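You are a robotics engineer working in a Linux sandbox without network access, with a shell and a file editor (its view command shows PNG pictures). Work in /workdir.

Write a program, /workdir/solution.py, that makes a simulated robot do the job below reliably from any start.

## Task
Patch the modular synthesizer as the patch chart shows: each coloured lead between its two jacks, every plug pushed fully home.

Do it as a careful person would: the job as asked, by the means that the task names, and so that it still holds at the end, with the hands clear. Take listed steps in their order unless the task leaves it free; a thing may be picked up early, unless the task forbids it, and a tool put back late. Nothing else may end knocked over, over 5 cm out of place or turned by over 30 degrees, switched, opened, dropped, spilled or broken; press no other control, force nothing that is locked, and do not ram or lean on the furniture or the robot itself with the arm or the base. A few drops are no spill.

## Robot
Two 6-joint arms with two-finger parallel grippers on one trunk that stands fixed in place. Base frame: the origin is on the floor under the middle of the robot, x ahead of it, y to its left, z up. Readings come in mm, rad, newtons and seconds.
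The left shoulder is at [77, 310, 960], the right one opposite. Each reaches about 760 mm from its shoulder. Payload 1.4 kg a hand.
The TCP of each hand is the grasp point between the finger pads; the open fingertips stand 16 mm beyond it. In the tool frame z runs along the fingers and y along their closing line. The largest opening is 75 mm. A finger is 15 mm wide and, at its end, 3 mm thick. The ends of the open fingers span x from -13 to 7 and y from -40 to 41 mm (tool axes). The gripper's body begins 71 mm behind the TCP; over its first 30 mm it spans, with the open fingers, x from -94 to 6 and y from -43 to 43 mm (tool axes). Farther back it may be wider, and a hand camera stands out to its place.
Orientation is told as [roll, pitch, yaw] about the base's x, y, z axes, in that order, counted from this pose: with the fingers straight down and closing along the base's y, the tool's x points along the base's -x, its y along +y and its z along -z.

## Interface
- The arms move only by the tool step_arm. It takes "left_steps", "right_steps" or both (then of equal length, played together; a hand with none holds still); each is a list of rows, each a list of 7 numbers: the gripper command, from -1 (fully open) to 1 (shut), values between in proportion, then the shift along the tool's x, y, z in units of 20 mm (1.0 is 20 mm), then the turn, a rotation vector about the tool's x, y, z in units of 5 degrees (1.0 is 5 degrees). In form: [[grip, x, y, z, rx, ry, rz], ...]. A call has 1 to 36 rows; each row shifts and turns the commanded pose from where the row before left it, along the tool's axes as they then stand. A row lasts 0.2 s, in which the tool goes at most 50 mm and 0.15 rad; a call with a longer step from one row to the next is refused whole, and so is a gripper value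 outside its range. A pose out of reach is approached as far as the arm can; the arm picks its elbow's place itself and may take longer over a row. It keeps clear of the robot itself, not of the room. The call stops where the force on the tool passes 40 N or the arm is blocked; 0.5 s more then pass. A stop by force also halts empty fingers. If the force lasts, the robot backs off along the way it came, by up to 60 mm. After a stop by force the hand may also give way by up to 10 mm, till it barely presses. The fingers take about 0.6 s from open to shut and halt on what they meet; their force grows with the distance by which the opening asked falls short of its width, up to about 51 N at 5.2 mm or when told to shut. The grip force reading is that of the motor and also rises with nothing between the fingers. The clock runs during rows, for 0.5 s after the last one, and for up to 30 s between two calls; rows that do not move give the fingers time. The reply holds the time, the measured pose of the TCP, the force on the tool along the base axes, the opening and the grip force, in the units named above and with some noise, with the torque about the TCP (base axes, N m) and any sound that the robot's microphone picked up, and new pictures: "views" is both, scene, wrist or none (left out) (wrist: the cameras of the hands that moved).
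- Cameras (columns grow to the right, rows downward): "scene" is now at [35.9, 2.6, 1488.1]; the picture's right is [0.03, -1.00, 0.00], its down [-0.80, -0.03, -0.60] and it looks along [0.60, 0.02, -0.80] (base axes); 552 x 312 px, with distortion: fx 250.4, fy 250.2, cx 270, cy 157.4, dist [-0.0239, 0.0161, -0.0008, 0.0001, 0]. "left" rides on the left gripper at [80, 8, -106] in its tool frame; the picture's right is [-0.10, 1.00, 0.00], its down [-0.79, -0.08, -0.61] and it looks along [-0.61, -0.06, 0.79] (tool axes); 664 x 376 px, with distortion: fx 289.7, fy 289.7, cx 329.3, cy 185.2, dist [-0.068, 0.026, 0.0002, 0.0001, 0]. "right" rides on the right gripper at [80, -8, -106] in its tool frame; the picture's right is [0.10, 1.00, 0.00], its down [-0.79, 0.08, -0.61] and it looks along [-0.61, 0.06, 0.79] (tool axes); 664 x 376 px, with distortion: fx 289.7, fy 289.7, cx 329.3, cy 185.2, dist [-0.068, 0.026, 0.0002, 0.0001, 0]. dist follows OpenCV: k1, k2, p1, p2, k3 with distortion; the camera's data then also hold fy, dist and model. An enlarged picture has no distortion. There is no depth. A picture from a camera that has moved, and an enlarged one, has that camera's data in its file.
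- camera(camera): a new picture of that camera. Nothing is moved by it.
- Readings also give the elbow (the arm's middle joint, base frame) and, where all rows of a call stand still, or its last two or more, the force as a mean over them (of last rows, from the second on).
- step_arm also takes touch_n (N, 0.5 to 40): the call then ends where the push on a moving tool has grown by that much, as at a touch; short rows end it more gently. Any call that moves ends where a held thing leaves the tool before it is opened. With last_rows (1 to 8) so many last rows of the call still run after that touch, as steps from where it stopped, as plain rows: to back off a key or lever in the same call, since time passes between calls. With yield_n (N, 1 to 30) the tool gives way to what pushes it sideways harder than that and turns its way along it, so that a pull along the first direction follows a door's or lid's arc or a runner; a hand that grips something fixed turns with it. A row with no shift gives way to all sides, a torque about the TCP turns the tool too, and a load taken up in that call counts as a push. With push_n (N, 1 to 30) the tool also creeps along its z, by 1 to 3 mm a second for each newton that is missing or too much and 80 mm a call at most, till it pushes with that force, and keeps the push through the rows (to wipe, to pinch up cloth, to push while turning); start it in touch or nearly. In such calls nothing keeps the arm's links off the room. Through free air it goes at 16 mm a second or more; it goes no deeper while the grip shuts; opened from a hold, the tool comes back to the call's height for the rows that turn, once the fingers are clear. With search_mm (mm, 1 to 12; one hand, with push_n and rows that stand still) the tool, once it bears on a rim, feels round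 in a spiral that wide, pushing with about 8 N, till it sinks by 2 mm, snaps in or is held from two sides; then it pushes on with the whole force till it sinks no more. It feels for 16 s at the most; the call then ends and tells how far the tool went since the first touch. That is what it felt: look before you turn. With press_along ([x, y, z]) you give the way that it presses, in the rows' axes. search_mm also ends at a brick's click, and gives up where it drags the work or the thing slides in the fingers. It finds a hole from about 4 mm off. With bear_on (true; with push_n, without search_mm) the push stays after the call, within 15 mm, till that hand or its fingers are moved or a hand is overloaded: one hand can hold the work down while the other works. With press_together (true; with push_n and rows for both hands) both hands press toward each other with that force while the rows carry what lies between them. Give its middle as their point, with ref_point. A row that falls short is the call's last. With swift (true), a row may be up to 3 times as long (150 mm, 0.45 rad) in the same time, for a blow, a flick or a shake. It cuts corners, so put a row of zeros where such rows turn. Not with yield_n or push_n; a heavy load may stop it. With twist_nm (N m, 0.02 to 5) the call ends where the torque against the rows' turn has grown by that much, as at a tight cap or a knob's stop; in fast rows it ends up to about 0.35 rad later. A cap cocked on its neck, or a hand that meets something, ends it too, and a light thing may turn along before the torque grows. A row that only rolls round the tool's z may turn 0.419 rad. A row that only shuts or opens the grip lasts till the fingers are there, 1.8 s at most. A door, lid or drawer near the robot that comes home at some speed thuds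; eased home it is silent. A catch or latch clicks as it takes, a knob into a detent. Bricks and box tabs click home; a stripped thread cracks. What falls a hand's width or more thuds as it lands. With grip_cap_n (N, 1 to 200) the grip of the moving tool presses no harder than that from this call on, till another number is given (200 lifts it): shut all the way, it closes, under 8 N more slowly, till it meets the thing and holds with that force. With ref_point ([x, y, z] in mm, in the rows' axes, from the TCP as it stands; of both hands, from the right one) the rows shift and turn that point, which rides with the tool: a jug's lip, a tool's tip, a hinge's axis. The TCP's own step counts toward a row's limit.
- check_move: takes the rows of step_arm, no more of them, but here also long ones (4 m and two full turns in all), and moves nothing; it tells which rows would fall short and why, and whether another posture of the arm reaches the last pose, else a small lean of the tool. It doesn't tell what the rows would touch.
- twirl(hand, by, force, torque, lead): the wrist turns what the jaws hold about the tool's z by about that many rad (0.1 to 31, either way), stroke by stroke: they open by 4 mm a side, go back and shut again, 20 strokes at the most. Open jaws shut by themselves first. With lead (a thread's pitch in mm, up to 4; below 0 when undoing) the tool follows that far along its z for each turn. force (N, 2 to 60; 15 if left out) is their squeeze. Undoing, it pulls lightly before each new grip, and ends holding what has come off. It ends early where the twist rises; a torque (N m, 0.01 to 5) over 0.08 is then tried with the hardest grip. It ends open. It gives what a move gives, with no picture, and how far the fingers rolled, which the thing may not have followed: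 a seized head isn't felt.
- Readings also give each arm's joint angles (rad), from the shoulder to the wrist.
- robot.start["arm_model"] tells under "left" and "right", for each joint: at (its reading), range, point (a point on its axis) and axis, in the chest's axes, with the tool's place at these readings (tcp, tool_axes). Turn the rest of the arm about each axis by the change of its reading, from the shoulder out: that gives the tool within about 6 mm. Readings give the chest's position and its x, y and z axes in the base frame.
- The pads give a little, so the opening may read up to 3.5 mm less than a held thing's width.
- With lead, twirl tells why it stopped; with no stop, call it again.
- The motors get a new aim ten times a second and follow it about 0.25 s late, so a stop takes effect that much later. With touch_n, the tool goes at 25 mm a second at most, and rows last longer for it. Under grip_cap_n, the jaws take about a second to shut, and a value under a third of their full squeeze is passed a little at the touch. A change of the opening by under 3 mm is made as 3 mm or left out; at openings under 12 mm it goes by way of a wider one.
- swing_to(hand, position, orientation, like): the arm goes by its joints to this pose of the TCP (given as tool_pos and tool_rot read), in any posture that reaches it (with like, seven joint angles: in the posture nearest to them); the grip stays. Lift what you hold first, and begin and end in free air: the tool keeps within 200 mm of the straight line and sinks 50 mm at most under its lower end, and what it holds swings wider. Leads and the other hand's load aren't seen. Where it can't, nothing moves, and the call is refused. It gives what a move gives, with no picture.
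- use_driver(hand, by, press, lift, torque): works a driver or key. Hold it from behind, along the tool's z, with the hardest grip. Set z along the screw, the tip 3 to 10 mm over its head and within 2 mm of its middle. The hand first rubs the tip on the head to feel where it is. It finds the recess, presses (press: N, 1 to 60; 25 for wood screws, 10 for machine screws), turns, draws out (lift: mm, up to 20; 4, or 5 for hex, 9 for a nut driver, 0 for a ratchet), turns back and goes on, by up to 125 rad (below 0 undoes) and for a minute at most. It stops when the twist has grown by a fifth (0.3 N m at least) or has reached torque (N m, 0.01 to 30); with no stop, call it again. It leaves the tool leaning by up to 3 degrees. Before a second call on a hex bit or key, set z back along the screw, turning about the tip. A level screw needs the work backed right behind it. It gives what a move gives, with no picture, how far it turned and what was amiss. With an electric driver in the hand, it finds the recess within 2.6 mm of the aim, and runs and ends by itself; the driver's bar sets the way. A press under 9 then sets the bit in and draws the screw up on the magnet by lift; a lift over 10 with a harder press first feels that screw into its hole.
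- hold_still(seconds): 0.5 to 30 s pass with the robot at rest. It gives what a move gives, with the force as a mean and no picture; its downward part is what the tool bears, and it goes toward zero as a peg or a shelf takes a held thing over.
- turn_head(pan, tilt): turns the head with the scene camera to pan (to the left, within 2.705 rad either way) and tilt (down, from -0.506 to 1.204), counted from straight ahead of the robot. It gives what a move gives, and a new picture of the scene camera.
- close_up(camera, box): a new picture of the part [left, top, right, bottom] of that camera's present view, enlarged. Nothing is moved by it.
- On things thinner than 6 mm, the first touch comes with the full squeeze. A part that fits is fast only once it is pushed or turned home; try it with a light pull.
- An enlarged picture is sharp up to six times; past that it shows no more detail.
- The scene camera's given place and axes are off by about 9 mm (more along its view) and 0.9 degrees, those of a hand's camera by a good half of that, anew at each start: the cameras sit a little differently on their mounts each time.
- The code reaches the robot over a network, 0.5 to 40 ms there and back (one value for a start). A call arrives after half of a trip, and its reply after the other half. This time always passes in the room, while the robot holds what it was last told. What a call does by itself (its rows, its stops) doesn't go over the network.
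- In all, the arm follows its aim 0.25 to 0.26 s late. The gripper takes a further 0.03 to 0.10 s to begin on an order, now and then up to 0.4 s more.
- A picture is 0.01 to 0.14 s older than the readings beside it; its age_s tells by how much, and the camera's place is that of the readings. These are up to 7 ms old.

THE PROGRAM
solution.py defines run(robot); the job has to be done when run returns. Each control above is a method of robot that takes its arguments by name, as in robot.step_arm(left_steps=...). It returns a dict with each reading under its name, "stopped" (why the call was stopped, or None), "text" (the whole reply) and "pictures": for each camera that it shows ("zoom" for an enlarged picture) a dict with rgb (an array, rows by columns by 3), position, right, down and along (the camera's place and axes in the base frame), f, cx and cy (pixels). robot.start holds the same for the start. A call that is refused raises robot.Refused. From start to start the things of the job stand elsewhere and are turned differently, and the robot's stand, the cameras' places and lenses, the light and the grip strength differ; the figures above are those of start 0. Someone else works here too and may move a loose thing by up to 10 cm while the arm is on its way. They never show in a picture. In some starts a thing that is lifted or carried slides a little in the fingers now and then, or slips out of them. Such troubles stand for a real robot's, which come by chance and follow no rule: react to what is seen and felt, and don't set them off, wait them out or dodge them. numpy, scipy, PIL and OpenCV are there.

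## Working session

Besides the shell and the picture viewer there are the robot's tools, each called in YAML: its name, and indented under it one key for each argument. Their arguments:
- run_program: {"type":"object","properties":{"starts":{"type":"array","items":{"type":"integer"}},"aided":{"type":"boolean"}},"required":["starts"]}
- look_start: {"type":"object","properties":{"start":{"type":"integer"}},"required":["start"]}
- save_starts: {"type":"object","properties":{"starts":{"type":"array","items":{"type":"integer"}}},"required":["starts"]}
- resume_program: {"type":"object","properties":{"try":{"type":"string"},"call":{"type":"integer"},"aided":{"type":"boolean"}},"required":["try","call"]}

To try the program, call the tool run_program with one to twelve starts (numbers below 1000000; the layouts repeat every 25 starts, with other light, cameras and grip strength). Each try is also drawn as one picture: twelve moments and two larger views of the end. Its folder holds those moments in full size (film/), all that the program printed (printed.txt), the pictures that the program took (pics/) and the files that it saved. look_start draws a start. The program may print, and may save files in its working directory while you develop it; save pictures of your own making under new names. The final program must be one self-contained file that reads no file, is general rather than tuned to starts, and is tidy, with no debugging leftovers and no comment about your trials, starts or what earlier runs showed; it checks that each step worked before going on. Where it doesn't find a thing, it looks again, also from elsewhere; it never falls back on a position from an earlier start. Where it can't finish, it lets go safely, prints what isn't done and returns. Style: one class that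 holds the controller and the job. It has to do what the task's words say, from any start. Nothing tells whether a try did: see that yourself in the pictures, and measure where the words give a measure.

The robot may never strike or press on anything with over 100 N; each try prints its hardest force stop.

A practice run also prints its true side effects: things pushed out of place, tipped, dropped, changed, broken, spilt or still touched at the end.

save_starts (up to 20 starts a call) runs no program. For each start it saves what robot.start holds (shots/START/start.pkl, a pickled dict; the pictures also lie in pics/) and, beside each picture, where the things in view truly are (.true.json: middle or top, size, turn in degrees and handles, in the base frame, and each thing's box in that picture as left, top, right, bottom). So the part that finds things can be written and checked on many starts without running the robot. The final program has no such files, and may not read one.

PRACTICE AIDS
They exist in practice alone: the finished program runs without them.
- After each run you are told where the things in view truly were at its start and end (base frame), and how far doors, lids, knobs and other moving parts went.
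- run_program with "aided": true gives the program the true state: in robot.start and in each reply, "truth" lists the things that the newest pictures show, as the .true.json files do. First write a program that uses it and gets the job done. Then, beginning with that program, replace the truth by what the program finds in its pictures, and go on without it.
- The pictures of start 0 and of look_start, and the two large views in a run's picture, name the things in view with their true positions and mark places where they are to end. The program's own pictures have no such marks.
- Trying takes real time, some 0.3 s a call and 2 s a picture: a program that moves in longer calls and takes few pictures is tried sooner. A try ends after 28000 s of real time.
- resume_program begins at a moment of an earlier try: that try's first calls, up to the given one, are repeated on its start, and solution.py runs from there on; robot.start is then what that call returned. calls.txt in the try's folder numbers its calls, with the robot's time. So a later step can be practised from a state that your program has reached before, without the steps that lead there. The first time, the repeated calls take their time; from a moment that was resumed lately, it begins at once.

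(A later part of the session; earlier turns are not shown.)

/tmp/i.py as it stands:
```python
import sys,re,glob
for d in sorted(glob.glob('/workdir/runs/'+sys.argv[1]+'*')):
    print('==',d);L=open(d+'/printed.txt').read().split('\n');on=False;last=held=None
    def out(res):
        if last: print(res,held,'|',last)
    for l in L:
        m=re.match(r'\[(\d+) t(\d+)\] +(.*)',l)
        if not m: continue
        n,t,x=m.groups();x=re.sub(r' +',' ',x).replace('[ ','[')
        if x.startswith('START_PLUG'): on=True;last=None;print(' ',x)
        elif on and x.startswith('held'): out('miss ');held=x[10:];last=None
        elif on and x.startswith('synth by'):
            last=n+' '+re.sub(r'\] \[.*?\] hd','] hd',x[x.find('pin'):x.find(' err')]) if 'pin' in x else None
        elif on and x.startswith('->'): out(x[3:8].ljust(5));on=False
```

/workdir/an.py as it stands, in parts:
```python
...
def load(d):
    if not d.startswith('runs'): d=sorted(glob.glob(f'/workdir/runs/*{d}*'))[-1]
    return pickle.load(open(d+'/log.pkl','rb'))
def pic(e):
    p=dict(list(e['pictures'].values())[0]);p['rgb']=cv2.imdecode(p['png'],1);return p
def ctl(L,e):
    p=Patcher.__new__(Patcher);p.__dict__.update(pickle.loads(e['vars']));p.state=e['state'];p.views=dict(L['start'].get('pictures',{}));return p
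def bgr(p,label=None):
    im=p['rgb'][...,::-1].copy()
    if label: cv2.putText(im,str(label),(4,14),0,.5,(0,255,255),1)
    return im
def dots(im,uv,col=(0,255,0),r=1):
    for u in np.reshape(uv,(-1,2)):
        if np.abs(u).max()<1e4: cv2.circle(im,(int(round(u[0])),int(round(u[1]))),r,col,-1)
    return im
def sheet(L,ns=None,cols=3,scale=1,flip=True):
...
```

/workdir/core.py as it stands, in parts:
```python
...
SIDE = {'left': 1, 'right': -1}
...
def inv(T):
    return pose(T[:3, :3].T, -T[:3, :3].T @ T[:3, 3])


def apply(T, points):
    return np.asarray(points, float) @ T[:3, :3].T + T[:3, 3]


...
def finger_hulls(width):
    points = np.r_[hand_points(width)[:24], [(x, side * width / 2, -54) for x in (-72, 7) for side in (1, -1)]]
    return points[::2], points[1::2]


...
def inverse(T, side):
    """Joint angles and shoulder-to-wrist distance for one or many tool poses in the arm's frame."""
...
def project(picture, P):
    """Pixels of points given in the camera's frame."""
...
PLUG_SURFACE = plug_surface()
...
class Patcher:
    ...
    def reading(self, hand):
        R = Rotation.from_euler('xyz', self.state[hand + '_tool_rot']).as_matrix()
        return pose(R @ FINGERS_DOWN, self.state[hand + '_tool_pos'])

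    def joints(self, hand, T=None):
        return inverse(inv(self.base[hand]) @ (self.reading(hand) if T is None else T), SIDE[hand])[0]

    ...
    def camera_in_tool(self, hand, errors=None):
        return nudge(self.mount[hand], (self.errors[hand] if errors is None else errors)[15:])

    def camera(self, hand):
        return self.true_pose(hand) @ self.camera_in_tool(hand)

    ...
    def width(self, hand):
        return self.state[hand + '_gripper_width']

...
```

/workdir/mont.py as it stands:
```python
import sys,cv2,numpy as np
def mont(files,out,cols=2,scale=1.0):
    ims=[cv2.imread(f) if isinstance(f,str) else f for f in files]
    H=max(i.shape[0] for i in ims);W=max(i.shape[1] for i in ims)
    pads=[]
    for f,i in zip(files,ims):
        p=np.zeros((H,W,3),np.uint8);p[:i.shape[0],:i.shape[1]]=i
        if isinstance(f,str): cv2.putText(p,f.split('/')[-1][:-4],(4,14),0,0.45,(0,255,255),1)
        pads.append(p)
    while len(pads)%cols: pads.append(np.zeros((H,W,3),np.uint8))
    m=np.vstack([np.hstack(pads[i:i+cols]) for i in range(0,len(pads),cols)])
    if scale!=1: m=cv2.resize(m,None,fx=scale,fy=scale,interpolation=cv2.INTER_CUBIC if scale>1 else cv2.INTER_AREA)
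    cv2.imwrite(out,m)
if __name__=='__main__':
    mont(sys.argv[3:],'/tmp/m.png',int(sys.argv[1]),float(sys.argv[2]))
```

View /tmp/m.png

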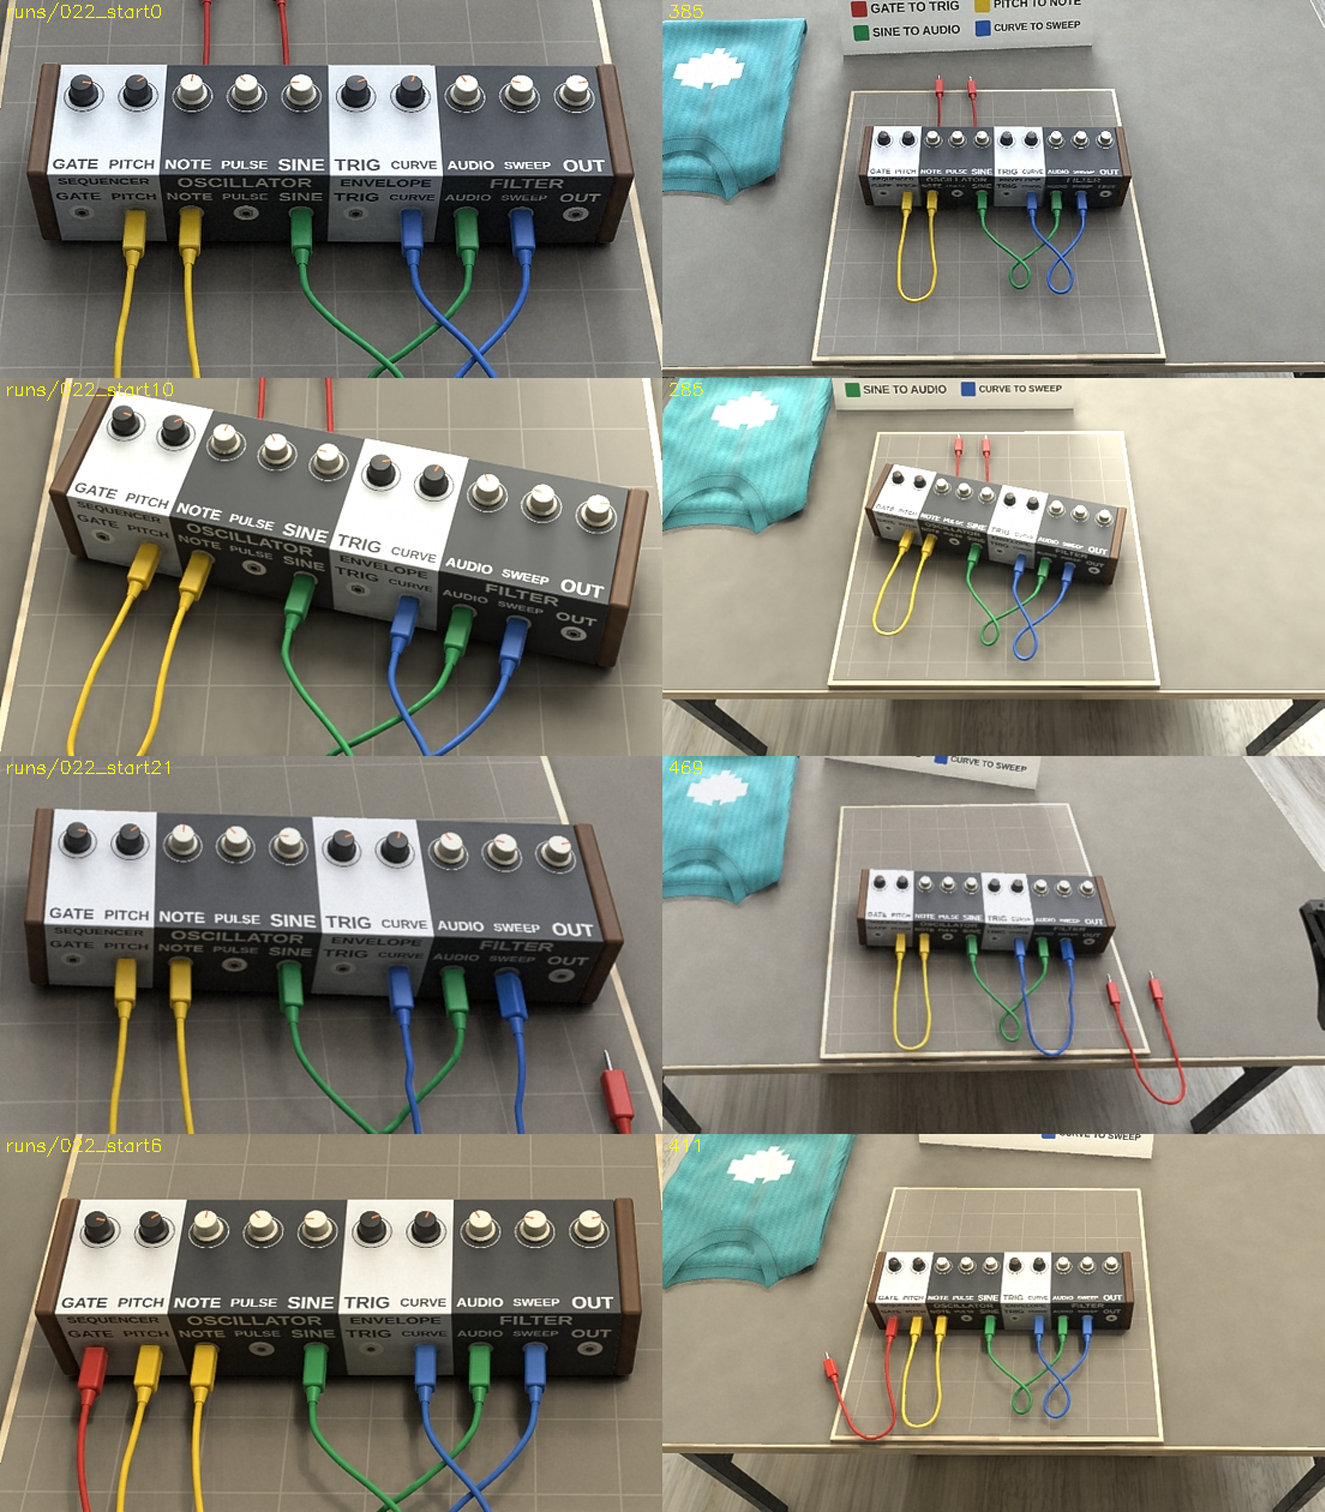

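```bash
cd /workdir && python3 /tmp/i.py 022 | cut -c1-220
```

```text
== /workdir/runs/022_start0
  START_PLUG yellow left 2
7.486 [17.3 0.3 2.2] rot [0.4 -0.8 -0.2] | 49 pin [6.5 82.6 30.1] hd2 pitch-2.0 TRUE [-18.4 82. 29. ] hd1 tilt94
  START_PLUG yellow left 1
miss  [13.4 0.3 -4.9] rot [0.9 23.1 -0.2] | 79 pin [1.7 114.5 30.2] hd-1 pitch-0.3 TRUE [-26. 114.8 35. ] hd-1 tilt111
miss  [16.2 0.4 3.6] rot [0.6 2.4 0.2] | 90 pin [-32.4 108.8 29.6] hd8 pitch-0.7 TRUE [-58.6 104.6 29. ] hd-1 tilt91
miss  [16.4 0.5 3.5] rot [0.6 1.9 0.6] | 99 pin [-17.9 114.2 34.9] hd6 pitch-0.3 TRUE [-44.5 111.4 35. ] hd-9 tilt90
None  [17. 0.5 3.3] rot [0.3 1.5 0.5] | 102 pin [-24. 112. 36.9] hd6 pitch-0.8 TRUE [-51.3 109.7 37. ] hd-9 tilt90
  START_PLUG yellow left 1
5.799 [15.4 0.6 2.5] rot [0.4 2.2 0.6] | 124 pin [8.2 116. 30. ] hd0 pitch-1.6 TRUE [-18.9 115.2 29. ] hd-14 tilt92
  START_PLUG green right 7
6.057 [13.4 0.5 0.7] rot [-0.1 1.1 -0.1] | 171 pin [7.9 -82.2 30.1] hd-1 pitch-0.2 TRUE [-17.3 -83. 30. ] hd-17 tilt91
  START_PLUG green right 4
4.736 [16.1 0.9 1.8] rot [-0.4 2.3 0.6] | 200 pin [9.3 17.2 29.9] hd-0 pitch-0.7 TRUE [-17.9 17. 30. ] hd-15 tilt91
  START_PLUG blue right 8
miss  [13.6 0.2 0.8] rot [0.2 1.4 -0.8] | 240 pin [-11.4 -111.8 26.6] hd-5 pitch0.4 TRUE [-36.2 -109.2 26. ] hd-15 tilt90
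miss  [13.8 0.4 0.7] rot [0.2 1.3 -0.4] | 251 pin [-5.1 -117.2 27.1] hd-4 pitch0.1 TRUE [-31.4 -115.8 26. ] hd-11 tilt91
miss  [13.7 0.2 0.8] rot [-0. 1.2 -0.7] | 262 pin [-8.3 -118. 31.2] hd-3 pitch0.5 TRUE [-35.1 -115.7 31. ] hd-7 tilt90
6.977 [13.7 0.3 0.8] rot [-0.2 1.2 -0.7] | 275 pin [7. -115.8 30.1] hd-2 pitch-2.3 TRUE [-19.1 -114.4 29. ] hd-5 tilt93
  START_PLUG blue right 6
miss  [16.6 0.2 2. ] rot [-0.5 -0.1 -0.7] | 335 pin [0.4 -47.7 31.5] hd0 pitch0.3 TRUE [-27.2 -48.2 31. ] hd0 tilt90
miss  [16.4 0.2 2.1] rot [-0.2 -0.3 -0.8] | 352 pin [1. -48.3 33.4] hd0 pitch-0.6 TRUE [-26.2 -49.2 33. ] hd0 tilt91
miss  [16.5 0.3 2.1] rot [-0.2 -0.3 -0.7] | 361 pin [1.3 -48.1 32. ] hd0 pitch-1.0 TRUE [-26.2 -48.2 31. ] hd0 tilt92
4.456 [16.3 0.2 2.2] rot [-0.2 -0.2 -0.8] | 372 pin [9.5 -49.7 29.9] hd-0 pitch-1.3 TRUE [-17.1 -50. 29. ] hd-1 tilt92
== /workdir/runs/022_start10
  START_PLUG green right 7
miss  [13.4 0.6 2.2] rot [-0.3 -0.2 0.7] | 51 pin [-1.2 -83.4 29.1] hd1 pitch0.4 TRUE [-28. -84. 29.] hd0 tilt90
5.893 [13.4 0.6 2.2] rot [-0.3 -0.2 0.7] | 60 pin [8.1 -81.9 29.8] hd-2 pitch-1.1 TRUE [-17.4 -81. 29. ] hd-1 tilt92
  START_PLUG green right 4
2.949 [17.1 0.6 4.4] rot [0.5 -1.4 0.3] | 88 pin [11.1 17. 29.4] hd-1 pitch-1.2 TRUE [-16.7 17. 30. ] hd0 tilt90
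  START_PLUG yellow left 2
8.505 [15.6 0.2 3.5] rot [0.2 -2.7 0.8] | 132 pin [5.5 83.3 30.8] hd4 pitch-2.2 TRUE [-19.9 80.9 29. ] hd2 tilt93
  START_PLUG yellow left 1
miss  [18.3 0.1 4.8] rot [-0.1 -1. 0.4] | 165 pin [0.9 116. 31.9] hd4 pitch-2.2 TRUE [-26.6 114.6 31. ] hd-5 tilt91
6.770 [18.6 0.2 3.6] rot [-0.3 1.2 0.7] | 178 pin [7.2 116.3 29.8] hd2 pitch-2.5 TRUE [-19.9 115. 29. ] hd-9 tilt93
  START_PLUG blue right 8
5.745 [14.5 0.6 0.8] rot [-0.3 1.3 0.8] | 231 pin [8.3 -114.8 30. ] hd-0 pitch-0.1 TRUE [-18.9 -115.2 29. ] hd-16 tilt92
  START_PLUG blue right 6
5.367 [15. 0.6 1.8] rot [-0.2 -0.3 0.8] | 272 pin [8.6 -48.8 29.9] hd-0 pitch-0.4 TRUE [-16.7 -49.7 29. ] hd-15 tilt92
== /workdir/runs/022_start21
  START_PLUG green right 7
5.759 [14.7 -0.6 2.9] rot [0.1 -0.7 -0.1] | 47 pin [8.2 -82.3 29.7] hd-0 pitch-0.9 TRUE [-17. -83. 29.] hd0 tilt92
  START_PLUG green right 4
4.628 [15.2 -0.6 2.5] rot [0.1 1.7 -0.4] | 74 pin [9.4 16.6 29.9] hd-0 pitch-0.4 TRUE [-18. 16. 30.] hd0 tilt91
  START_PLUG yellow right 2
5.518 [16.9 -0.6 2.4] rot [0.1 -0.7 -0.3] | 112 pin [8.5 82.7 30.1] hd-0 pitch-1.3 TRUE [-17. 83. 29.] hd0 tilt92
  START_PLUG yellow right 1
7.413 [7.7 -0.5 1.2] rot [-0.1 6.7 -0.1] | 139 pin [6.6 115.8 29.9] hd1 pitch-2.2 TRUE [-20.1 115.9 29. ] hd-1 tilt93
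  START_PLUG blue right 8
miss  [14.4 -0.7 2.2] rot [0.1 -0.1 -0.4] | 183 pin [-36.8 -106.3 33.9] hd-10 pitch-1.0 TRUE [-63.2 -101.9 33. ] hd-3 tilt91
miss  [16.6 -0.5 1.3] rot [0.2 -1. -0.3] | 192 pin [-1.6 -114.6 27.7] hd-2 pitch-0.1 TRUE [-31.9 -114.9 28. ] hd7 tilt90
None  [16.2 -0.6 1.6] rot [-0.3 -1.5 -0.5] | 195 pin [-10.3 -113.9 34.8] hd-2 pitch-1.1 TRUE [-39.8 -113.6 35. ] hd8 tilt90
  START_PLUG blue right 8
miss  [17.3 -0.7 2. ] rot [0.1 -0.3 -0.5] | 222 pin [-8. -113.6 32.3] hd-2 pitch-0.1 TRUE [-35.1 -112.4 32. ] hd10 tilt91
6.745 [17.2 -0.7 2.1] rot [-0. -0.3 -0.3] | 231 pin [7.3 -115.5 30.1] hd-2 pitch-2.7 TRUE [-19.5 -114.5 29. ] hd12 tilt93
  START_PLUG blue right 6
miss  [18.2 -0.3 3.5] rot [0.7 19.5 -0.3] | 322 pin [-6.2 -47.6 35. ] hd-11 pitch-0.4 TRUE [-23.3 -44.9 32. ] hd-16 tilt85
  START_PLUG blue right 6
miss  [14.4 -0.5 2. ] rot [0.2 6.6 -0.1] | 395 pin [1.6 -49.5 32.4] hd0 pitch0.2 TRUE [-26. -49.1 33. ] hd-5 tilt89
miss  [16.4 -0.6 1.3] rot [0. 6.1 -0.5] | 406 pin [3.2 -49. 32.5] hd0 pitch0.2 TRUE [-26. -49.1 33. ] hd-5 tilt89
miss  [16.4 -0.6 1.3] rot [0. 6.1 -0.5] | 423 pin [2.8 -48.4 32.3] hd0 pitch-0.7 TRUE [-27.1 -48.2 33. ] hd-5 tilt90
5.594 [16.3 -0.6 1.4] rot [-0.1 6. -0.5] | 434 pin [8.4 -49.5 29.7] hd-0 pitch-0.6 TRUE [-21. -48.7 30. ] hd-5 tilt90
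== /workdir/runs/022_start6
  START_PLUG yellow left 2
6.433 [18.4 0.1 2.2] rot [0.3 -0.4 0.4] | 48 pin [7.6 83. 30.2] hd0 pitch-0.8 TRUE [-18. 82. 29.] hd0 tilt92
  START_PLUG yellow left 1
6.690 [17.1 0. 2.1] rot [-0.1 -0.3 0.3] | 105 pin [7.3 116.1 30.1] hd2 pitch-2.2 TRUE [-20. 114.9 29. ] hd0 tilt94
  START_PLUG green left 7
5.838 [14.4 0.2 3. ] rot [0.2 -0.7 0.7] | 147 pin [8.2 -81.8 29.8] hd0 pitch-0.0 TRUE [-17.1 -83.1 29. ] hd-2 tilt92
  START_PLUG green left 4
6.038 [14.3 0.2 2. ] rot [-0. 1.7 0.5] | 176 pin [8. 16.9 29.9] hd1 pitch-0.3 TRUE [-18.6 15.9 29. ] hd-1 tilt92
  START_PLUG blue left 8
5.831 [14.9 0. 2.4] rot [-0.2 -2.2 0.2] | 264 pin [8.2 -115.3 29.6] hd-1 pitch-2.7 TRUE [-20. -114.9 29. ] hd0 tilt93
  START_PLUG blue left 6
6.072 [14.1 0.2 3.6] rot [-0.3 2.4 0.7] | 296 pin [7.9 -48.9 30.2] hd1 pitch-0.8 TRUE [-17.7 -49.9 29. ] hd4 tilt92
  START_PLUG red left 0
9.517 [14.9 0.2 0.9] rot [0.3 0.3 0.7] | 370 pin [4.5 149.3 31. ] hd3 pitch-2.0 TRUE [-19.9 148.2 29. ] hd4 tilt93
```

```bash
cd /workdir && awk '/^\[6[3-9] /,/^\[109 /' runs/022_start0/printed.txt | cut -c1-230
```

```text
[63 t81] SURVEY True synth [3.18 1.88] -1.3 true (array([454.01, -18.27]), np.float64(-1.0))
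    jack 2 gap 0.3 True  TRUE [-12.5  83.1  30. ] hd-1 tilt91 err [ 0.7 -0.6  0. ]
     yellow [-78.1 230.8  -7. ] hd61 pitch-0.0 TRUE [-78.  229.9  -5. ] hd56 tilt85 err [-0.   0.9 -2. ]
[63 t81] TAKE_PLUG yellow left [-72.0, 242.0, 9.0, 60.0, 180.0]
[65 t84]   plug [-80.2 231.7  -6.1] hd56 pitch4.9 TRUE [-78.  229.9  -5. ] hd56 tilt85 err [-2.2  1.8 -1.1] guess off [-1.3  0.4 -0. ]
[66 t86]    ease l tip[-82.5 229.4   8.7] lag[0.2 0.7 3. ] w21.0 miss[-1.  -2.2 -0.2]
[67 t86]    ease l tip[-84.7 226.3  -7.3] lag[-0.5  1.5  3.3] w20.9 miss[ 1.3  0.6 -0.3]
[68 t88]    jaws 0 l tip[-83.2 225.8  -7.1] lag[0.9 0.9 3.4] w11.2
[68 t88]  -> True
[69 t91]    carry True
[69 t91] START_PLUG yellow left 1
[70 t91]   held foot [13.4  0.3 -4.9] rot [ 0.9 23.1 -0.2]
[71 t91]   synth by left [-0.7 -1.3  0.3] [-0.1  0.4 -0.3] pin [-19.7 118.5  21.2] [-43.2 118.1  30.9] hd1 pitch22.5 TRUE [-42.1 118.6  35. ] hd0 tilt89 err [-1.2 -0.4 -4.1]
[72 t93]    ease l tip[-34.9 114.6  29.6] lag[1.1 0.6 2.5] w11.1 miss[-0.3 -0.6 -0.3]
[73 t93]   synth by left [ 0.2 -0.6  1.8] [0.2 0.5 0.1] pin [ -6.9 115.4  28.2] [-32.4 115.7  27.9] hd-1 pitch-0.6 TRUE [-34.  115.7  32. ] hd-1 tilt112 err [ 1.7 -0.  -4.1]
[74 t94]    ease l tip[-32.5 117.2  30.7] lag[-2.7  2.3  0.6] w11.1 miss[ 1.  -2.5  0.7]
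[75 t94]   synth by left [2.1 1.4 3. ] [0.  0.3 0.4] pin [ -5.6 116.   28.3] [-31.1 116.4  28.2] hd-1 pitch-0.4 TRUE [-33.  116.7  33. ] hd-1 tilt111 err [ 1.9 -0.3 -4.8]
[76 t95]    ease l tip[-29.4 115.8  32.2] lag[-2.1  1.5 -0.7] w11.1 miss[-1.   1.   0.1]
[77 t95]   synth by left [1.9 1.3 2.8] [0.  0.2 0.5] pin [ -2.2 114.7  30. ] [-27.7 115.1  29.9] hd-1 pitch-0.2 TRUE [-30.  115.8  34. ] hd-1 tilt111 err [ 2.3 -0.7 -4.1]
[78 t98]    press 11
[79 t98]   synth by left [1.7 1.3 2.5] [0.  0.4 0.4] pin [  1.7 114.5  30.2] [-23.8 114.8  30.1] hd-1 pitch-0.3 TRUE [-26.  114.8  35. ] hd-1 tilt111 err [ 2.2  0.  -4.9]
[80 t99]    ease l tip[-29.6 116.   34.6] lag[-0.4  2.9 -3.3] w11.1 miss[-3.9 -0.3 -2.4]
[81 t99]   held foot [16.2  0.4  3.6] rot [0.6 2.4 0.2]
[82 t99]   synth by left [ 0.5 -0.7  3.2] [0.  0.3 0.2] pin [ -3.5 117.5  46.1] [-27.2 117.3  36.8] hd1 pitch-21.5 TRUE [-29.1 117.8  37. ] hd-1 tilt112 err [ 1.9 -0.5 -0.2]
[83 t101]    ease l tip[-37.  115.   28.3] lag[-0.8  0.7  0.8] w11.1 miss[ 0.3 -0.6  0.7]
[84 t101]   synth by left [0.4 0.2 0.3] [-0.   0.2 -0.1] pin [ -7.6 115.2  32.3] [-33.1 115.   32.2] hd0 pitch-0.2 TRUE [-34.  115.7  32. ] hd-1 tilt91 err [ 0.9 -0.6  0.2]
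[85 t102]    ease l tip[-33.2 114.6  26. ] lag[-2.1  0.5  0.4] w11.1 miss[ 0.3  0.6 -0.1]
[86 t102]   synth by left [0.9 0.8 0.3] [-0.   0.3  0. ] pin [ -4.2 114.4  29.8] [-29.7 114.2  29.8] hd0 pitch0.0 TRUE [-31.  113.7  30. ] hd-1 tilt91 err [ 1.3  0.4 -0.2]
[87 t103]    ease l tip[-32.5 115.8  26.3] lag[-2.1  0.6  0.2] w11.1 miss[-0.1 -0.1 -0.1]
[88 t103]   synth by left [0.8 0.6 0.9] [-0.1  0.2  0. ] pin [ -3.3 115.8  29.9] [-28.8 115.5  29.9] hd1 pitch0.0 TRUE [-30.  115.8  30. ] hd-1 tilt91 err [ 1.3 -0.2 -0.1]
[89 t107]    press 11
[90 t107]   synth by left [18.9  5.2  0.7] [-0.2  0.5 -7.8] pin [-32.4 108.8  29.6] [-57.6 105.2  29.2] hd8 pitch-0.7 TRUE [-58.6 104.6  29. ] hd-1 tilt91 err [1.  0.6 0.2]
[91 t108]    ease l tip[-31.9 116.6  31.6] lag[-1.6  2.7 -1. ] w11.1 miss[-4.1  0.3 -5.8]
[92 t108]   held foot [16.4  0.5  3.5] rot [0.6 1.9 0.6]
[93 t108]   synth by left [21.   6.8  1.1] [-0.1  0.2 -7.4] pin [-36.9 107.   35.3] [-62.1 103.2  34.7] hd9 pitch-1.4 TRUE [-64.2 101.6  35. ] hd-1 tilt91 err [ 2.1  1.5 -0.3]
[94 t110]    ease l tip[ -2.4 126.5  23.8] lag[-2.8  0.3 -0. ] w11.1 miss[ 1.1 -0.8  3.9]
[95 t110]   synth by left [19.7  6.9  0.2] [-0.1  0.2 -7.5] pin [ -7.3 116.2  27.5] [-32.8 116.1  27.7] hd0 pitch0.4 TRUE [-35.  115.4  28. ] hd-9 tilt90 err [ 2.2  0.8 -0.3]
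[96 t111]    ease l tip[  2.3 124.9  27.3] lag[-1.8 -0.2  0. ] w11.1 miss[-0.9  0.5 -0. ]
[97 t111]   synth by left [20.4  7.4  0.1] [-0.   0.2 -7.3] pin [ -2.8 114.7  31.1] [-28.3 114.6  31.2] hd0 pitch0.2 TRUE [-30.7 114.   31. ] hd-9 tilt90 err [2.5 0.6 0.2]
[98 t115]    press 11
[99 t115]   synth by left [33.1  8.4  0.5] [ -0.1   0.2 -13.1] pin [-17.9 114.2  34.9] [-43.3 111.5  34.8] hd6 pitch-0.3 TRUE [-44.5 111.4  35. ] hd-9 tilt90 err [ 1.2  0.1 -0.2]
[100 t116]    ease l tip[  4.6 126.9  33.4] lag[-0.4  3.  -1.8] w11.1 miss[-1.   1.1 -2.3]
[101 t116]   held foot [17.   0.5  3.3] rot [0.3 1.5 0.5]
[102 t116]   synth by left [33.5  8.9  0.7] [ -0.1   0.2 -12.9] pin [-24.  112.   36.9] [-49.4 109.5  36.5] hd6 pitch-0.8 TRUE [-51.3 109.7  37. ] hd-9 tilt90 err [ 1.9 -0.2 -0.5]
[102 t116]  -> None
[103 t120]    carry True
[104 t120]    jaws 24 l tip[-80.6 223.   -1.8] lag[ 2.6 -2.7  2.3] w24.1
[109 t123] SURVEY True synth [37.81 11.39] -14.2 true (array([488.25,  -8.84]), np.float64(-14.0))
```

```bash
cd /workdir && awk '/^\[189 /,/^\[235 /' runs/022_start6/printed.txt | grep -v '    jack' | cut -c1-230; echo ......; awk '/^\[309 /,/^\[351 /' runs/022_start6/printed.txt | grep -v '    jack' | cut -c1-230
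```

```text
[189 t247] SURVEY True synth [4.28 2.29] -1.7 true (array([455.03,  82.47]), np.float64(-2.0))
[189 t247] LAY_LEAD red left [195.0, 69.0, -2.0, -60.0, 33.0] 54 77.0 False
[189 t247]   spot (-115.0, np.float64(170.0))
[191 t252]   cable [624.09 138.61 775.31]
[192 t253]    ease l tip[174.1  48.8  36.3] lag[ 0.6 -0.4 -0.4] w54.0 miss[ 0.7 -0.3 -8.4]
[193 t254]    ease l tip[173.9  48.7   9.1] lag[ 2.6 -1.1  7.3] w54.0 miss[0.9 0.  0.8]
[194 t257]    jaws 0 l tip[172.4  48.4   3.5] lag[ 1.2 -1.4  1.7] w0.0
[195 t258]    jaws 22 l tip[172.4  48.4   3.4] lag[ 1.1 -1.3  1.6] w22.1
[195 t258]  -> None
[198 t262] SURVEY True synth [4.4 2.3] -1.6 true (array([455.03,  82.47]), np.float64(-2.0))
[198 t262] LAY_LEAD red left [156.0, 72.0, -3.0, -0.0, 18.0] 32 117.0 False
[198 t262]   spot (-128, np.float64(320.0))
[200 t266]   cable None
[201 t267]    jaws 22 l tip[153.   72.6  33. ] lag[-3.1  0.6 -4. ] w24.1
[201 t267]  -> None
[204 t270] SURVEY True synth [4.43 2.31] -1.6 true (array([455.03,  82.47]), np.float64(-2.0))
[204 t270] LAY_LEAD red left [215.0, 70.0, -2.0, -54.0, 36.0] 54 57.0 False
[204 t270]   spot (-95.0, np.float64(170.0))
[206 t275]   cable [643.96 143.64 775.31]
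[207 t276]    ease l tip[199.3  53.9  37.1] lag[ 1.  -1.9 -2.6] w54.0 miss[-4.5  0.7 -9. ]
[208 t277]    ease l tip[193.4  55.5  10.2] lag[ 2.7 -1.3  6.3] w54.0 miss[ 1.2 -1.1 -0.1]
[209 t280]    jaws 0 l tip[190.2  56.    2.6] lag[-0.3 -0.9 -1.2] w0.0
[210 t281]    jaws 22 l tip[189.7  55.9   2.4] lag[-0.8 -1.  -1.4] w22.1
[210 t281]  -> None
[213 t285] SURVEY True synth [4.36 2.32] -1.6 true (array([455.03,  82.47]), np.float64(-2.0))
[213 t285] LAY_LEAD red left [216.0, 25.0, -2.0, -54.0, 36.0] 54 57.0 False
[213 t285]   spot (-95.0, np.float64(170.0))
    > 214 stopped in row 17 (left hand): the force on the tool passed its limit at 40 N (the readings are from after the stop); the commanded pose is now the measured one
    STOPPED 214 stopped in row 17 (left hand): the force on the tool passed its limit at 40 N (the readings are from after the stop); the commanded pose is now the measured one
[215 t292]    jaws 22 l tip[212.8  25.7  40.8] lag[-21.    4.5 -39.5] w22.1
[215 t292]  -> None
    > 216 stopped in row 15 (left hand): the arm was blocked; the commanded pose is now the measured one
    STOPPED 216 stopped in row 15 (left hand): the arm was blocked; the commanded pose is now the measured one
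[220 t298] SURVEY True synth [4.37 2.31] -1.6 true (array([455.03,  82.47]), np.float64(-2.0))
[220 t298] LAY_LEAD red left [195.0, 69.0, -2.0, -60.0, 33.0] 54 77.0 False
[220 t298]   spot (-115.0, np.float64(170.0))
[222 t302]   cable [627.86 151.45 771.31]
[223 t303]    ease l tip[188.2  61.9  42.1] lag[ 2.1  5.2 -1.3] w54.0 miss[ -9.6  -0.2 -17.9]
[224 t304]    ease l tip[174.8  60.6   2.2] lag[1.7 3.3 3.5] w54.0 miss[3.2 0.8 3.7]
[225 t307]    jaws 0 l tip[175.2  59.4   0.6] lag[2.  2.1 2. ] w0.0
[226 t308]    jaws 22 l tip[174.2  59.2   0.9] lag[1.1 1.8 2.3] w22.1
[226 t308]  -> None
[229 t312] SURVEY True synth [4.4 2.3] -1.6 true (array([455.03,  82.47]), np.float64(-2.0))
     red [250.   72.2   2. ] hd2 pitch-0.0 TRUE [247.6  73.2   2. ] hd3 tilt90 err [ 2.4 -1.   0. ]
[229 t312] LAY_LEAD red left [151.0, 66.0, -3.0, -12.0, 18.0] 32 117.0 False
[229 t312]   spot (-128, np.float64(320.0))
[231 t316]   cable None
[232 t318]    jaws 22 l tip[149.4  68.1  34.6] lag[-1.   1.6 -2.5] w21.3
[232 t318]  -> None
[235 t321] SURVEY True synth [4.35 2.28] -1.6 true (array([455.03,  82.47]), np.float64(-2.0))
......
[309 t431] SURVEY True synth [17.51 -4.01] 3.5 true (array([468.06,  75.8 ]), np.float64(3.0))
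[309 t431] LAY_LEAD red left [153.0, 61.0, -3.0, -0.0, 18.0] 32 107.0 False
[309 t431]   spot (-128, np.float64(320.0))
[311 t435]   cable None
[312 t436]    jaws 22 l tip[146.6  62.2  31. ] lag[-6.4  1.5 -6.1] w22.1
[312 t436]  -> None
[315 t440] SURVEY True synth [17.46 -4.03] 3.5 true (array([468.06,  75.8 ]), np.float64(3.0))
[315 t440] LAY_LEAD red left [203.0, 56.0, -2.0, -54.0, 33.0] 54 57.0 False
[315 t440]   spot (-95.0, np.float64(170.0))
[317 t444]   cable None
[318 t445]    jaws 22 l tip[196.1  60.2  35.3] lag[-6.2  4.  -2.5] w22.1
[318 t445]  -> None
[321 t448] SURVEY True synth [17.48 -4.03] 3.5 true (array([468.06,  75.8 ]), np.float64(3.0))
[321 t448] LAY_LEAD red left [205.0, 12.0, -2.0, -54.0, 36.0] 54 57.0 False
[321 t448]   spot (-95.0, np.float64(170.0))
[323 t453]   cable [644.49  94.52 775.31]
[324 t454]    ease l tip[175.2   2.7   5.1] lag[ 3.1  2.8 -2.7] w54.0 miss[ 8.2 -7.  22.6]
[325 t455]    ease l tip[179.1  -7.7   9.2] lag[-0.9  1.1 -3.8] w54.0 miss[4.5 2.8 0.9]
[326 t458]    jaws 0 l tip[179.2  -8.1  11.2] lag[-0.8  0.7 -1.8] w0.0
[327 t459]    jaws 22 l tip[178.7  -7.9  11.3] lag[-1.3  1.  -1.7] w22.1
[327 t459]  -> None
[330 t463] SURVEY True synth [17.43 -4.05] 3.5 true (array([468.06,  75.8 ]), np.float64(3.0))
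[330 t463] LAY_LEAD red left [154.0, 61.0, -3.0, -0.0, 18.0] 32 107.0 False
[330 t463]   spot (-128, np.float64(320.0))
[332 t467]   cable None
[333 t468]    jaws 22 l tip[153.   61.5  36.1] lag[-1.2  0.8 -0.9] w24.1
[333 t468]  -> None
    > 334 stopped in row 4 (left hand): the force on the tool passed its limit at 40 N (the readings are from after the stop); the commanded pose is now the measured one
    STOPPED 334 stopped in row 4 (left hand): the force on the tool passed its limit at 40 N (the readings are from after the stop); the commanded pose is now the measured one
    > 335 stopped in row 3 (left hand): the force on the tool passed its limit at 40 N (the readings are from after the stop); the commanded pose is now the measured one
    STOPPED 335 stopped in row 3 (left hand): the force on the tool passed its limit at 40 N (the readings are from after the stop); the commanded pose is now the measured one
    > 336 stopped in row 3 (left hand): the force on the tool passed its limit at 40 N (the readings are from after the stop); the commanded pose is now the measured one
    STOPPED 336 stopped in row 3 (left hand): the force on the tool passed its limit at 40 N (the readings are from after the stop); the commanded pose is now the measured one
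[340 t474] SURVEY True synth [17.44 -4.02] 3.5 true (array([468.06,  75.8 ]), np.float64(3.0))
[340 t474] LAY_LEAD red left [204.0, 57.0, -2.0, -54.0, 39.0] 54 57.0 False
[340 t474]   spot (-95.0, np.float64(170.0))
[342 t477]   cable [653.99 153.97 759.31]
[343 t478]    ease l tip[201.5  50.5  31.8] lag[-0.6  2.  -2.2] w54.0 miss[ -4.7   2.8 -19.3]
[344 t479]    ease l tip[196.7  54.7  -3.1] lag[ 1.3 -0.3  9.6] w54.0 miss[ 0.  -1.  -2.6]
[345 t482]    jaws 0 l tip[196.8  54.   -4. ] lag[ 1.5 -1.   8.7] w1.4
[348 t493]    jaws 22 l tip[-93.2 169.9   3.5] lag[ 1.8 -0.1  1.3] w22.1
[348 t493]  -> None
[351 t496] SURVEY True synth [17.46 -4.03] 3.5 true (array([468.06,  75.8 ]), np.float64(3.0))
```

```bash
cd /workdir && python3 - <<'E'
exec(open('an.py').read())
L=load('022_start6')
ns=[e['n'] for e in L['log'] if 'pictures' in e and e['tag']=='sight_cable' and e['n']>185]
print(ns)
sheet(L,ns,3,0.7)
E
```

```text
[191, 200, 206, 222, 231, 237, 311, 317, 323, 332, 342]
```

View /tmp/m.png

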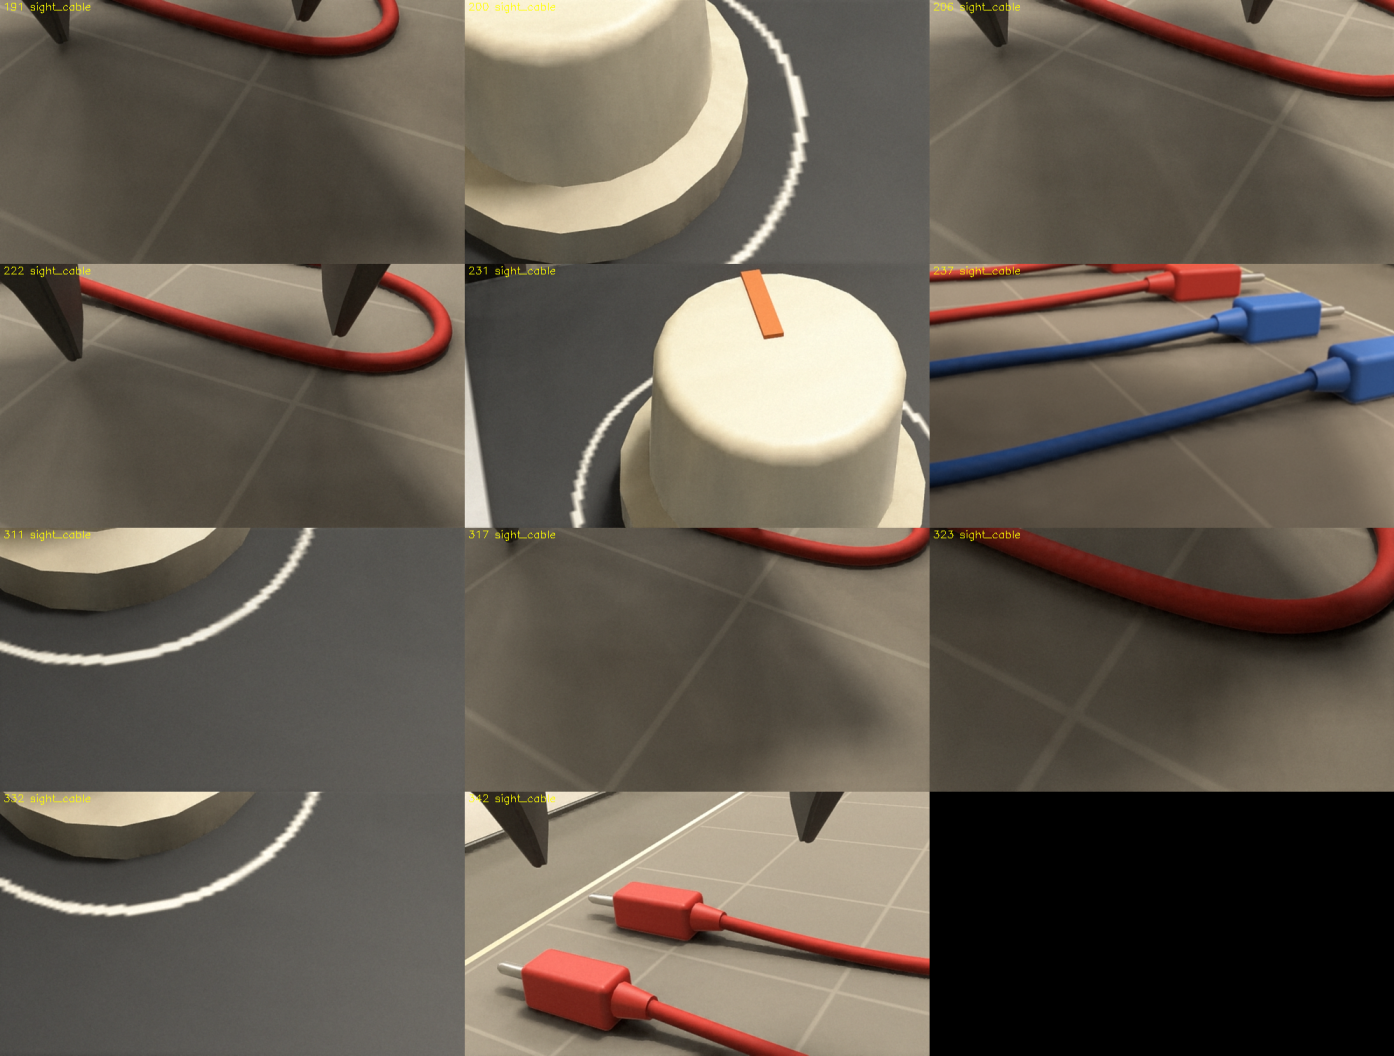

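```bash
cd /workdir && python3 - <<'E'
exec(open('an.py').read())
L=load('022_start6')
for e in L['log']:
    if e['n'] in (23,24,119,120,190,191,192,193,199,205,207,208,214,215,221,223,224,236,316,322,324,325,331,334,341,343,344):
        p=ctl(L,e);h='left' if e['n'] not in (119,120,236) else 'right'
        print(e['n'],e['tag'],np.array(e['state'][h+'_joint angles']),p.joints(h),np.round(e['state'][h+'_ft_force'],0),'stretch',inverse(inv(p.base[h])@p.reading(h),SIDE[h])[1].round())
print(p.limits['left'],np.degrees(p.errors['left'][:6]),p.errors['left'][6:])
print(L['start']['arm_model']['left']['range'])
E
```

```text
23 lay_lead [ 0.07  1.09  0.    0.91  0.61  1.35 -0.38] [ 0.07  1.09  0.9   0.62  1.35 -0.38] [-5. -1. -3.] stretch 488.0
24 sight_cable [ 0.07  1.09  0.    0.91  0.61  1.35 -0.38] [ 0.07  1.09  0.9   0.62  1.35 -0.38] [-5. -1. -3.] stretch 488.0
119 lay_lead [ 0.33  1.16  0.    0.84  0.41  1.42 -0.13] [ 0.32  1.17  0.83  0.41  1.42 -0.13] [1. 0. 1.] stretch 494.0
120 sight_cable [ 0.33  1.16  0.    0.84  0.41  1.42 -0.13] [ 0.32  1.17  0.83  0.41  1.42 -0.13] [1. 0. 1.] stretch 494.0
190 lay_lead [ 0.17  1.15  0.    0.77  0.69  1.11 -0.75] [ 0.17  1.15  0.76  0.69  1.12 -0.75] [-4.  0. -2.] stretch 499.0
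191 sight_cable [ 0.17  1.15  0.    0.77  0.69  1.11 -0.75] [ 0.17  1.15  0.76  0.69  1.12 -0.75] [-4.  0. -2.] stretch 499.0
192 ease [ 0.21  1.02  0.    1.01  0.55  1.12 -0.71] [ 0.22  1.02  1.01  0.55  1.12 -0.71] [13. -2. -2.] stretch 479.0
193 ease [ 0.22  1.06  0.    1.05  0.47  1.13 -0.71] [ 0.22  1.06  1.05  0.47  1.13 -0.71] [-6.  1.  2.] stretch 475.0
199 lay_lead [0.27 1.11 0.   0.81 0.8  1.62 0.29] [0.27 1.11 0.8  0.8  1.62 0.29] [-3.  0. -3.] stretch 496.0
205 lay_lead [ 0.17  1.16  0.    0.77  0.59  1.12 -0.64] [ 0.17  1.16  0.76  0.6   1.12 -0.64] [-5.  0. -2.] stretch 499.0
207 ease [ 0.2   1.05  0.    0.98  0.46  1.13 -0.61] [ 0.2   1.05  0.98  0.46  1.13 -0.61] [13. -2. -1.] stretch 482.0
208 ease [ 0.19  1.07  0.    1.05  0.38  1.13 -0.61] [ 0.19  1.07  1.04  0.38  1.13 -0.61] [ 3. -0.  2.] stretch 475.0
214 lay_lead [ 0.25  1.18  0.    0.57  0.64  1.17 -0.56] [ 0.25  1.19  0.57  0.64  1.17 -0.56] [-11.   2.   3.] stretch 509.0
215 jaws [ 0.24  1.21  0.    0.64  0.65  1.16 -0.56] [ 0.24  1.21  0.64  0.65  1.16 -0.56] [-4.  1. -3.] stretch 506.0
221 lay_lead [ 0.17  1.14  0.    0.81  0.68  1.11 -0.76] [ 0.17  1.15  0.8   0.69  1.12 -0.76] [-1.  0. -3.] stretch 496.0
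223 ease [ 0.19  1.03  0.    0.98  0.54  1.11 -0.73] [ 0.19  1.03  0.98  0.54  1.11 -0.73] [13. -2. -1.] stretch 482.0
224 ease [ 0.19  1.07  0.    1.05  0.47  1.12 -0.74] [ 0.19  1.07  1.05  0.47  1.12 -0.74] [-1. -0.  2.] stretch 475.0
236 lay_lead [ 0.4   1.3   0.    0.62  0.45  1.16 -0.36] [ 0.4   1.3   0.61  0.46  1.16 -0.37] [2. 0. 0.] stretch 507.0
316 lay_lead [ 0.17  1.16  0.    0.72  0.65  1.16 -0.65] [ 0.17  1.16  0.72  0.65  1.16 -0.64] [-11.   2.  -1.] stretch 502.0
322 lay_lead [ 0.24  1.17  0.    0.64  0.6   1.15 -0.56] [ 0.24  1.17  0.64  0.6   1.16 -0.56] [-15.   4.   3.] stretch 506.0
324 ease [ 0.28  1.16  0.    0.88  0.5   1.18 -0.54] [ 0.28  1.16  0.87  0.5   1.18 -0.54] [12. -3. -0.] stretch 491.0
325 ease [ 0.29  1.13  0.    0.94  0.41  1.17 -0.52] [ 0.29  1.13  0.94  0.41  1.17 -0.52] [13. -3. -2.] stretch 485.0
331 lay_lead [0.27 1.12 0.   0.73 0.81 1.62 0.29] [0.27 1.13 0.72 0.82 1.62 0.29] [-13.   4.  -1.] stretch 502.0
334 survey [0.27 1.11 0.   0.6  1.09 1.62 0.29] [0.27 1.12 0.59 1.09 1.62 0.29] [-14.   4.  -6.] stretch 508.0
341 lay_lead [ 0.15  1.1   0.    0.94  0.46  1.08 -0.63] [ 0.16  1.1   0.93  0.46  1.08 -0.63] [13. -1. -2.] stretch 485.0
343 ease [ 0.16  1.04  0.    1.04  0.35  1.08 -0.62] [ 0.16  1.05  1.03  0.35  1.08 -0.62] [ 7.  0. -0.] stretch 476.0
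344 ease [ 0.16  1.1   0.    1.05  0.31  1.08 -0.63] [ 0.16  1.11  1.05  0.31  1.08 -0.63] [-5.  2.  2.] stretch 474.0
[[-2.54 -1.5   0.07 -1.5   0.07 -2.02]
 [ 2.98  2.02  3.01  1.5   3.07  2.02]] [ 0.38 -1.17  1.12  7.06  1.82 -1.39] [-0.    0.   -0.    0.01 -0.   -0.   27.1   4.45 -4.24 -0.    0.    0.01 -0.48  0.07 -0.2 ]
[[-2.58309, 3.01942], [-1.53589, 2.05949], [0.0, 0.0], [0.03491, 3.05433], [-1.53589, 1.53589], [0.03491, 3.10669], [-2.05949, 2.05949]]
```

```bash
cd /workdir; ls runs/022_start6 runs/022_start6/film; ls runs/022_start6/pics | head
```

```text
runs/022_start6:
calls.txt
film
film.png
log.pkl
pics
printed.txt
solution.py

runs/022_start6/film:
00_0s.png
01_20s.png
02_51s.png
03_79s.png
04_112s.png
05_140s.png
06_185s.png
07_230s.png
08_285s.png
09_360s.png
10_470s.png
11_576s.png
000_left.json
000_left.png
000_right.json
000_right.png
000_scene.json
000_scene.png
002_scene.json
002_scene.png
003_zoom.json
003_zoom.png
```

```bash
cd /workdir && python3 - <<'E'
exec(open('an.py').read())
L=load('022_start6')
ims=[]
for e in L['log']:
    if e['n'] in (24,120,191,206,222,237,317,323,342):
        p=ctl(L,e);h=e['kw']['camera'];P=pic(e);im=bgr(P,e['n'])
        cam=p.camera(h)
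        print(e['n'],e['kw'],P['f'],P['cx'],P['cy'],P.get('age_s'),e['state']['time'],np.round(apply(inv(p.synth),cam[:3,3])))
        for c,l in p.loose.items():
            for T in l:
                dots(im,project(P,apply(inv(cam)@T,PLUG_SURFACE)),(0,255,255))
                dots(im,project(P,apply(inv(cam)@T,[(-x,0,-4) for x in range(40,130,5)])),(255,255,0),2)
        for hull in finger_hulls(p.width(h)+2):
            dots(im,project(P,apply(inv(p.camera_in_tool(h)),hull)),(0,255,0),2)
        ims.append(im)
mont(ims,'/tmp/m.png',3,0.8)
E
```

```text
24 {'camera': 'left', 'box': [240.8020796055962, 85.0408784943679, 414.34364712901606, 183.31140468232854]} 1093.4 338.8 383.6 0.036 24.7 [ 99. 218. 100.]
120 {'camera': 'right', 'box': [261.8009483855519, 34.33393668057595, 441.26206775888727, 135.9564982534285]} 1034.5 249.8 552.6 0.019 157.1 [ 101. -231.   79.]
191 {'camera': 'left', 'box': [199.13241689280295, 29.75182178950555, 422.5485237305931, 156.2645569868084]} 832.3 387.4 459.8 0.032 251.9 [133. 177.  97.]
206 {'camera': 'left', 'box': [211.59231607531086, 35.677797961474994, 425.4261537093765, 156.76442891088564]} 872.4 365.7 462.2 0.025 274.9 [137. 172.  89.]
222 {'camera': 'left', 'box': [220.21520173081942, 61.59497841732502, 426.84768958719917, 178.60373660105813]} 912.6 350.7 397.4 0.018 302.1 [127. 181.  89.]
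237 {'camera': 'right', 'box': [260.9657510295705, 37.43978971943883, 447.2151860530245, 142.9063372628405]} 998.4 243.6 522.6 0.024 326.1 [ 127. -187.   64.]
317 {'camera': 'left', 'box': [193.3359140720417, 16.838181670717944, 414.3734597231988, 142.0040207743852]} 835.0 408.4 501.3 0.043 444.0 [139. 165. 103.]
323 {'camera': 'left', 'box': [196.4847314362995, 0.0, 372.31315426729805, 99.56549244646905]} 1033.7 498.5 684.2 0.045 453.1 [147. 119. 116.]
342 {'camera': 'left', 'box': [222.21164925375905, 52.856703211237374, 426.35481967721154, 168.45584790885502]} 921.1 348.5 429.7 0.038 477.1 [132. 168.  76.]
```

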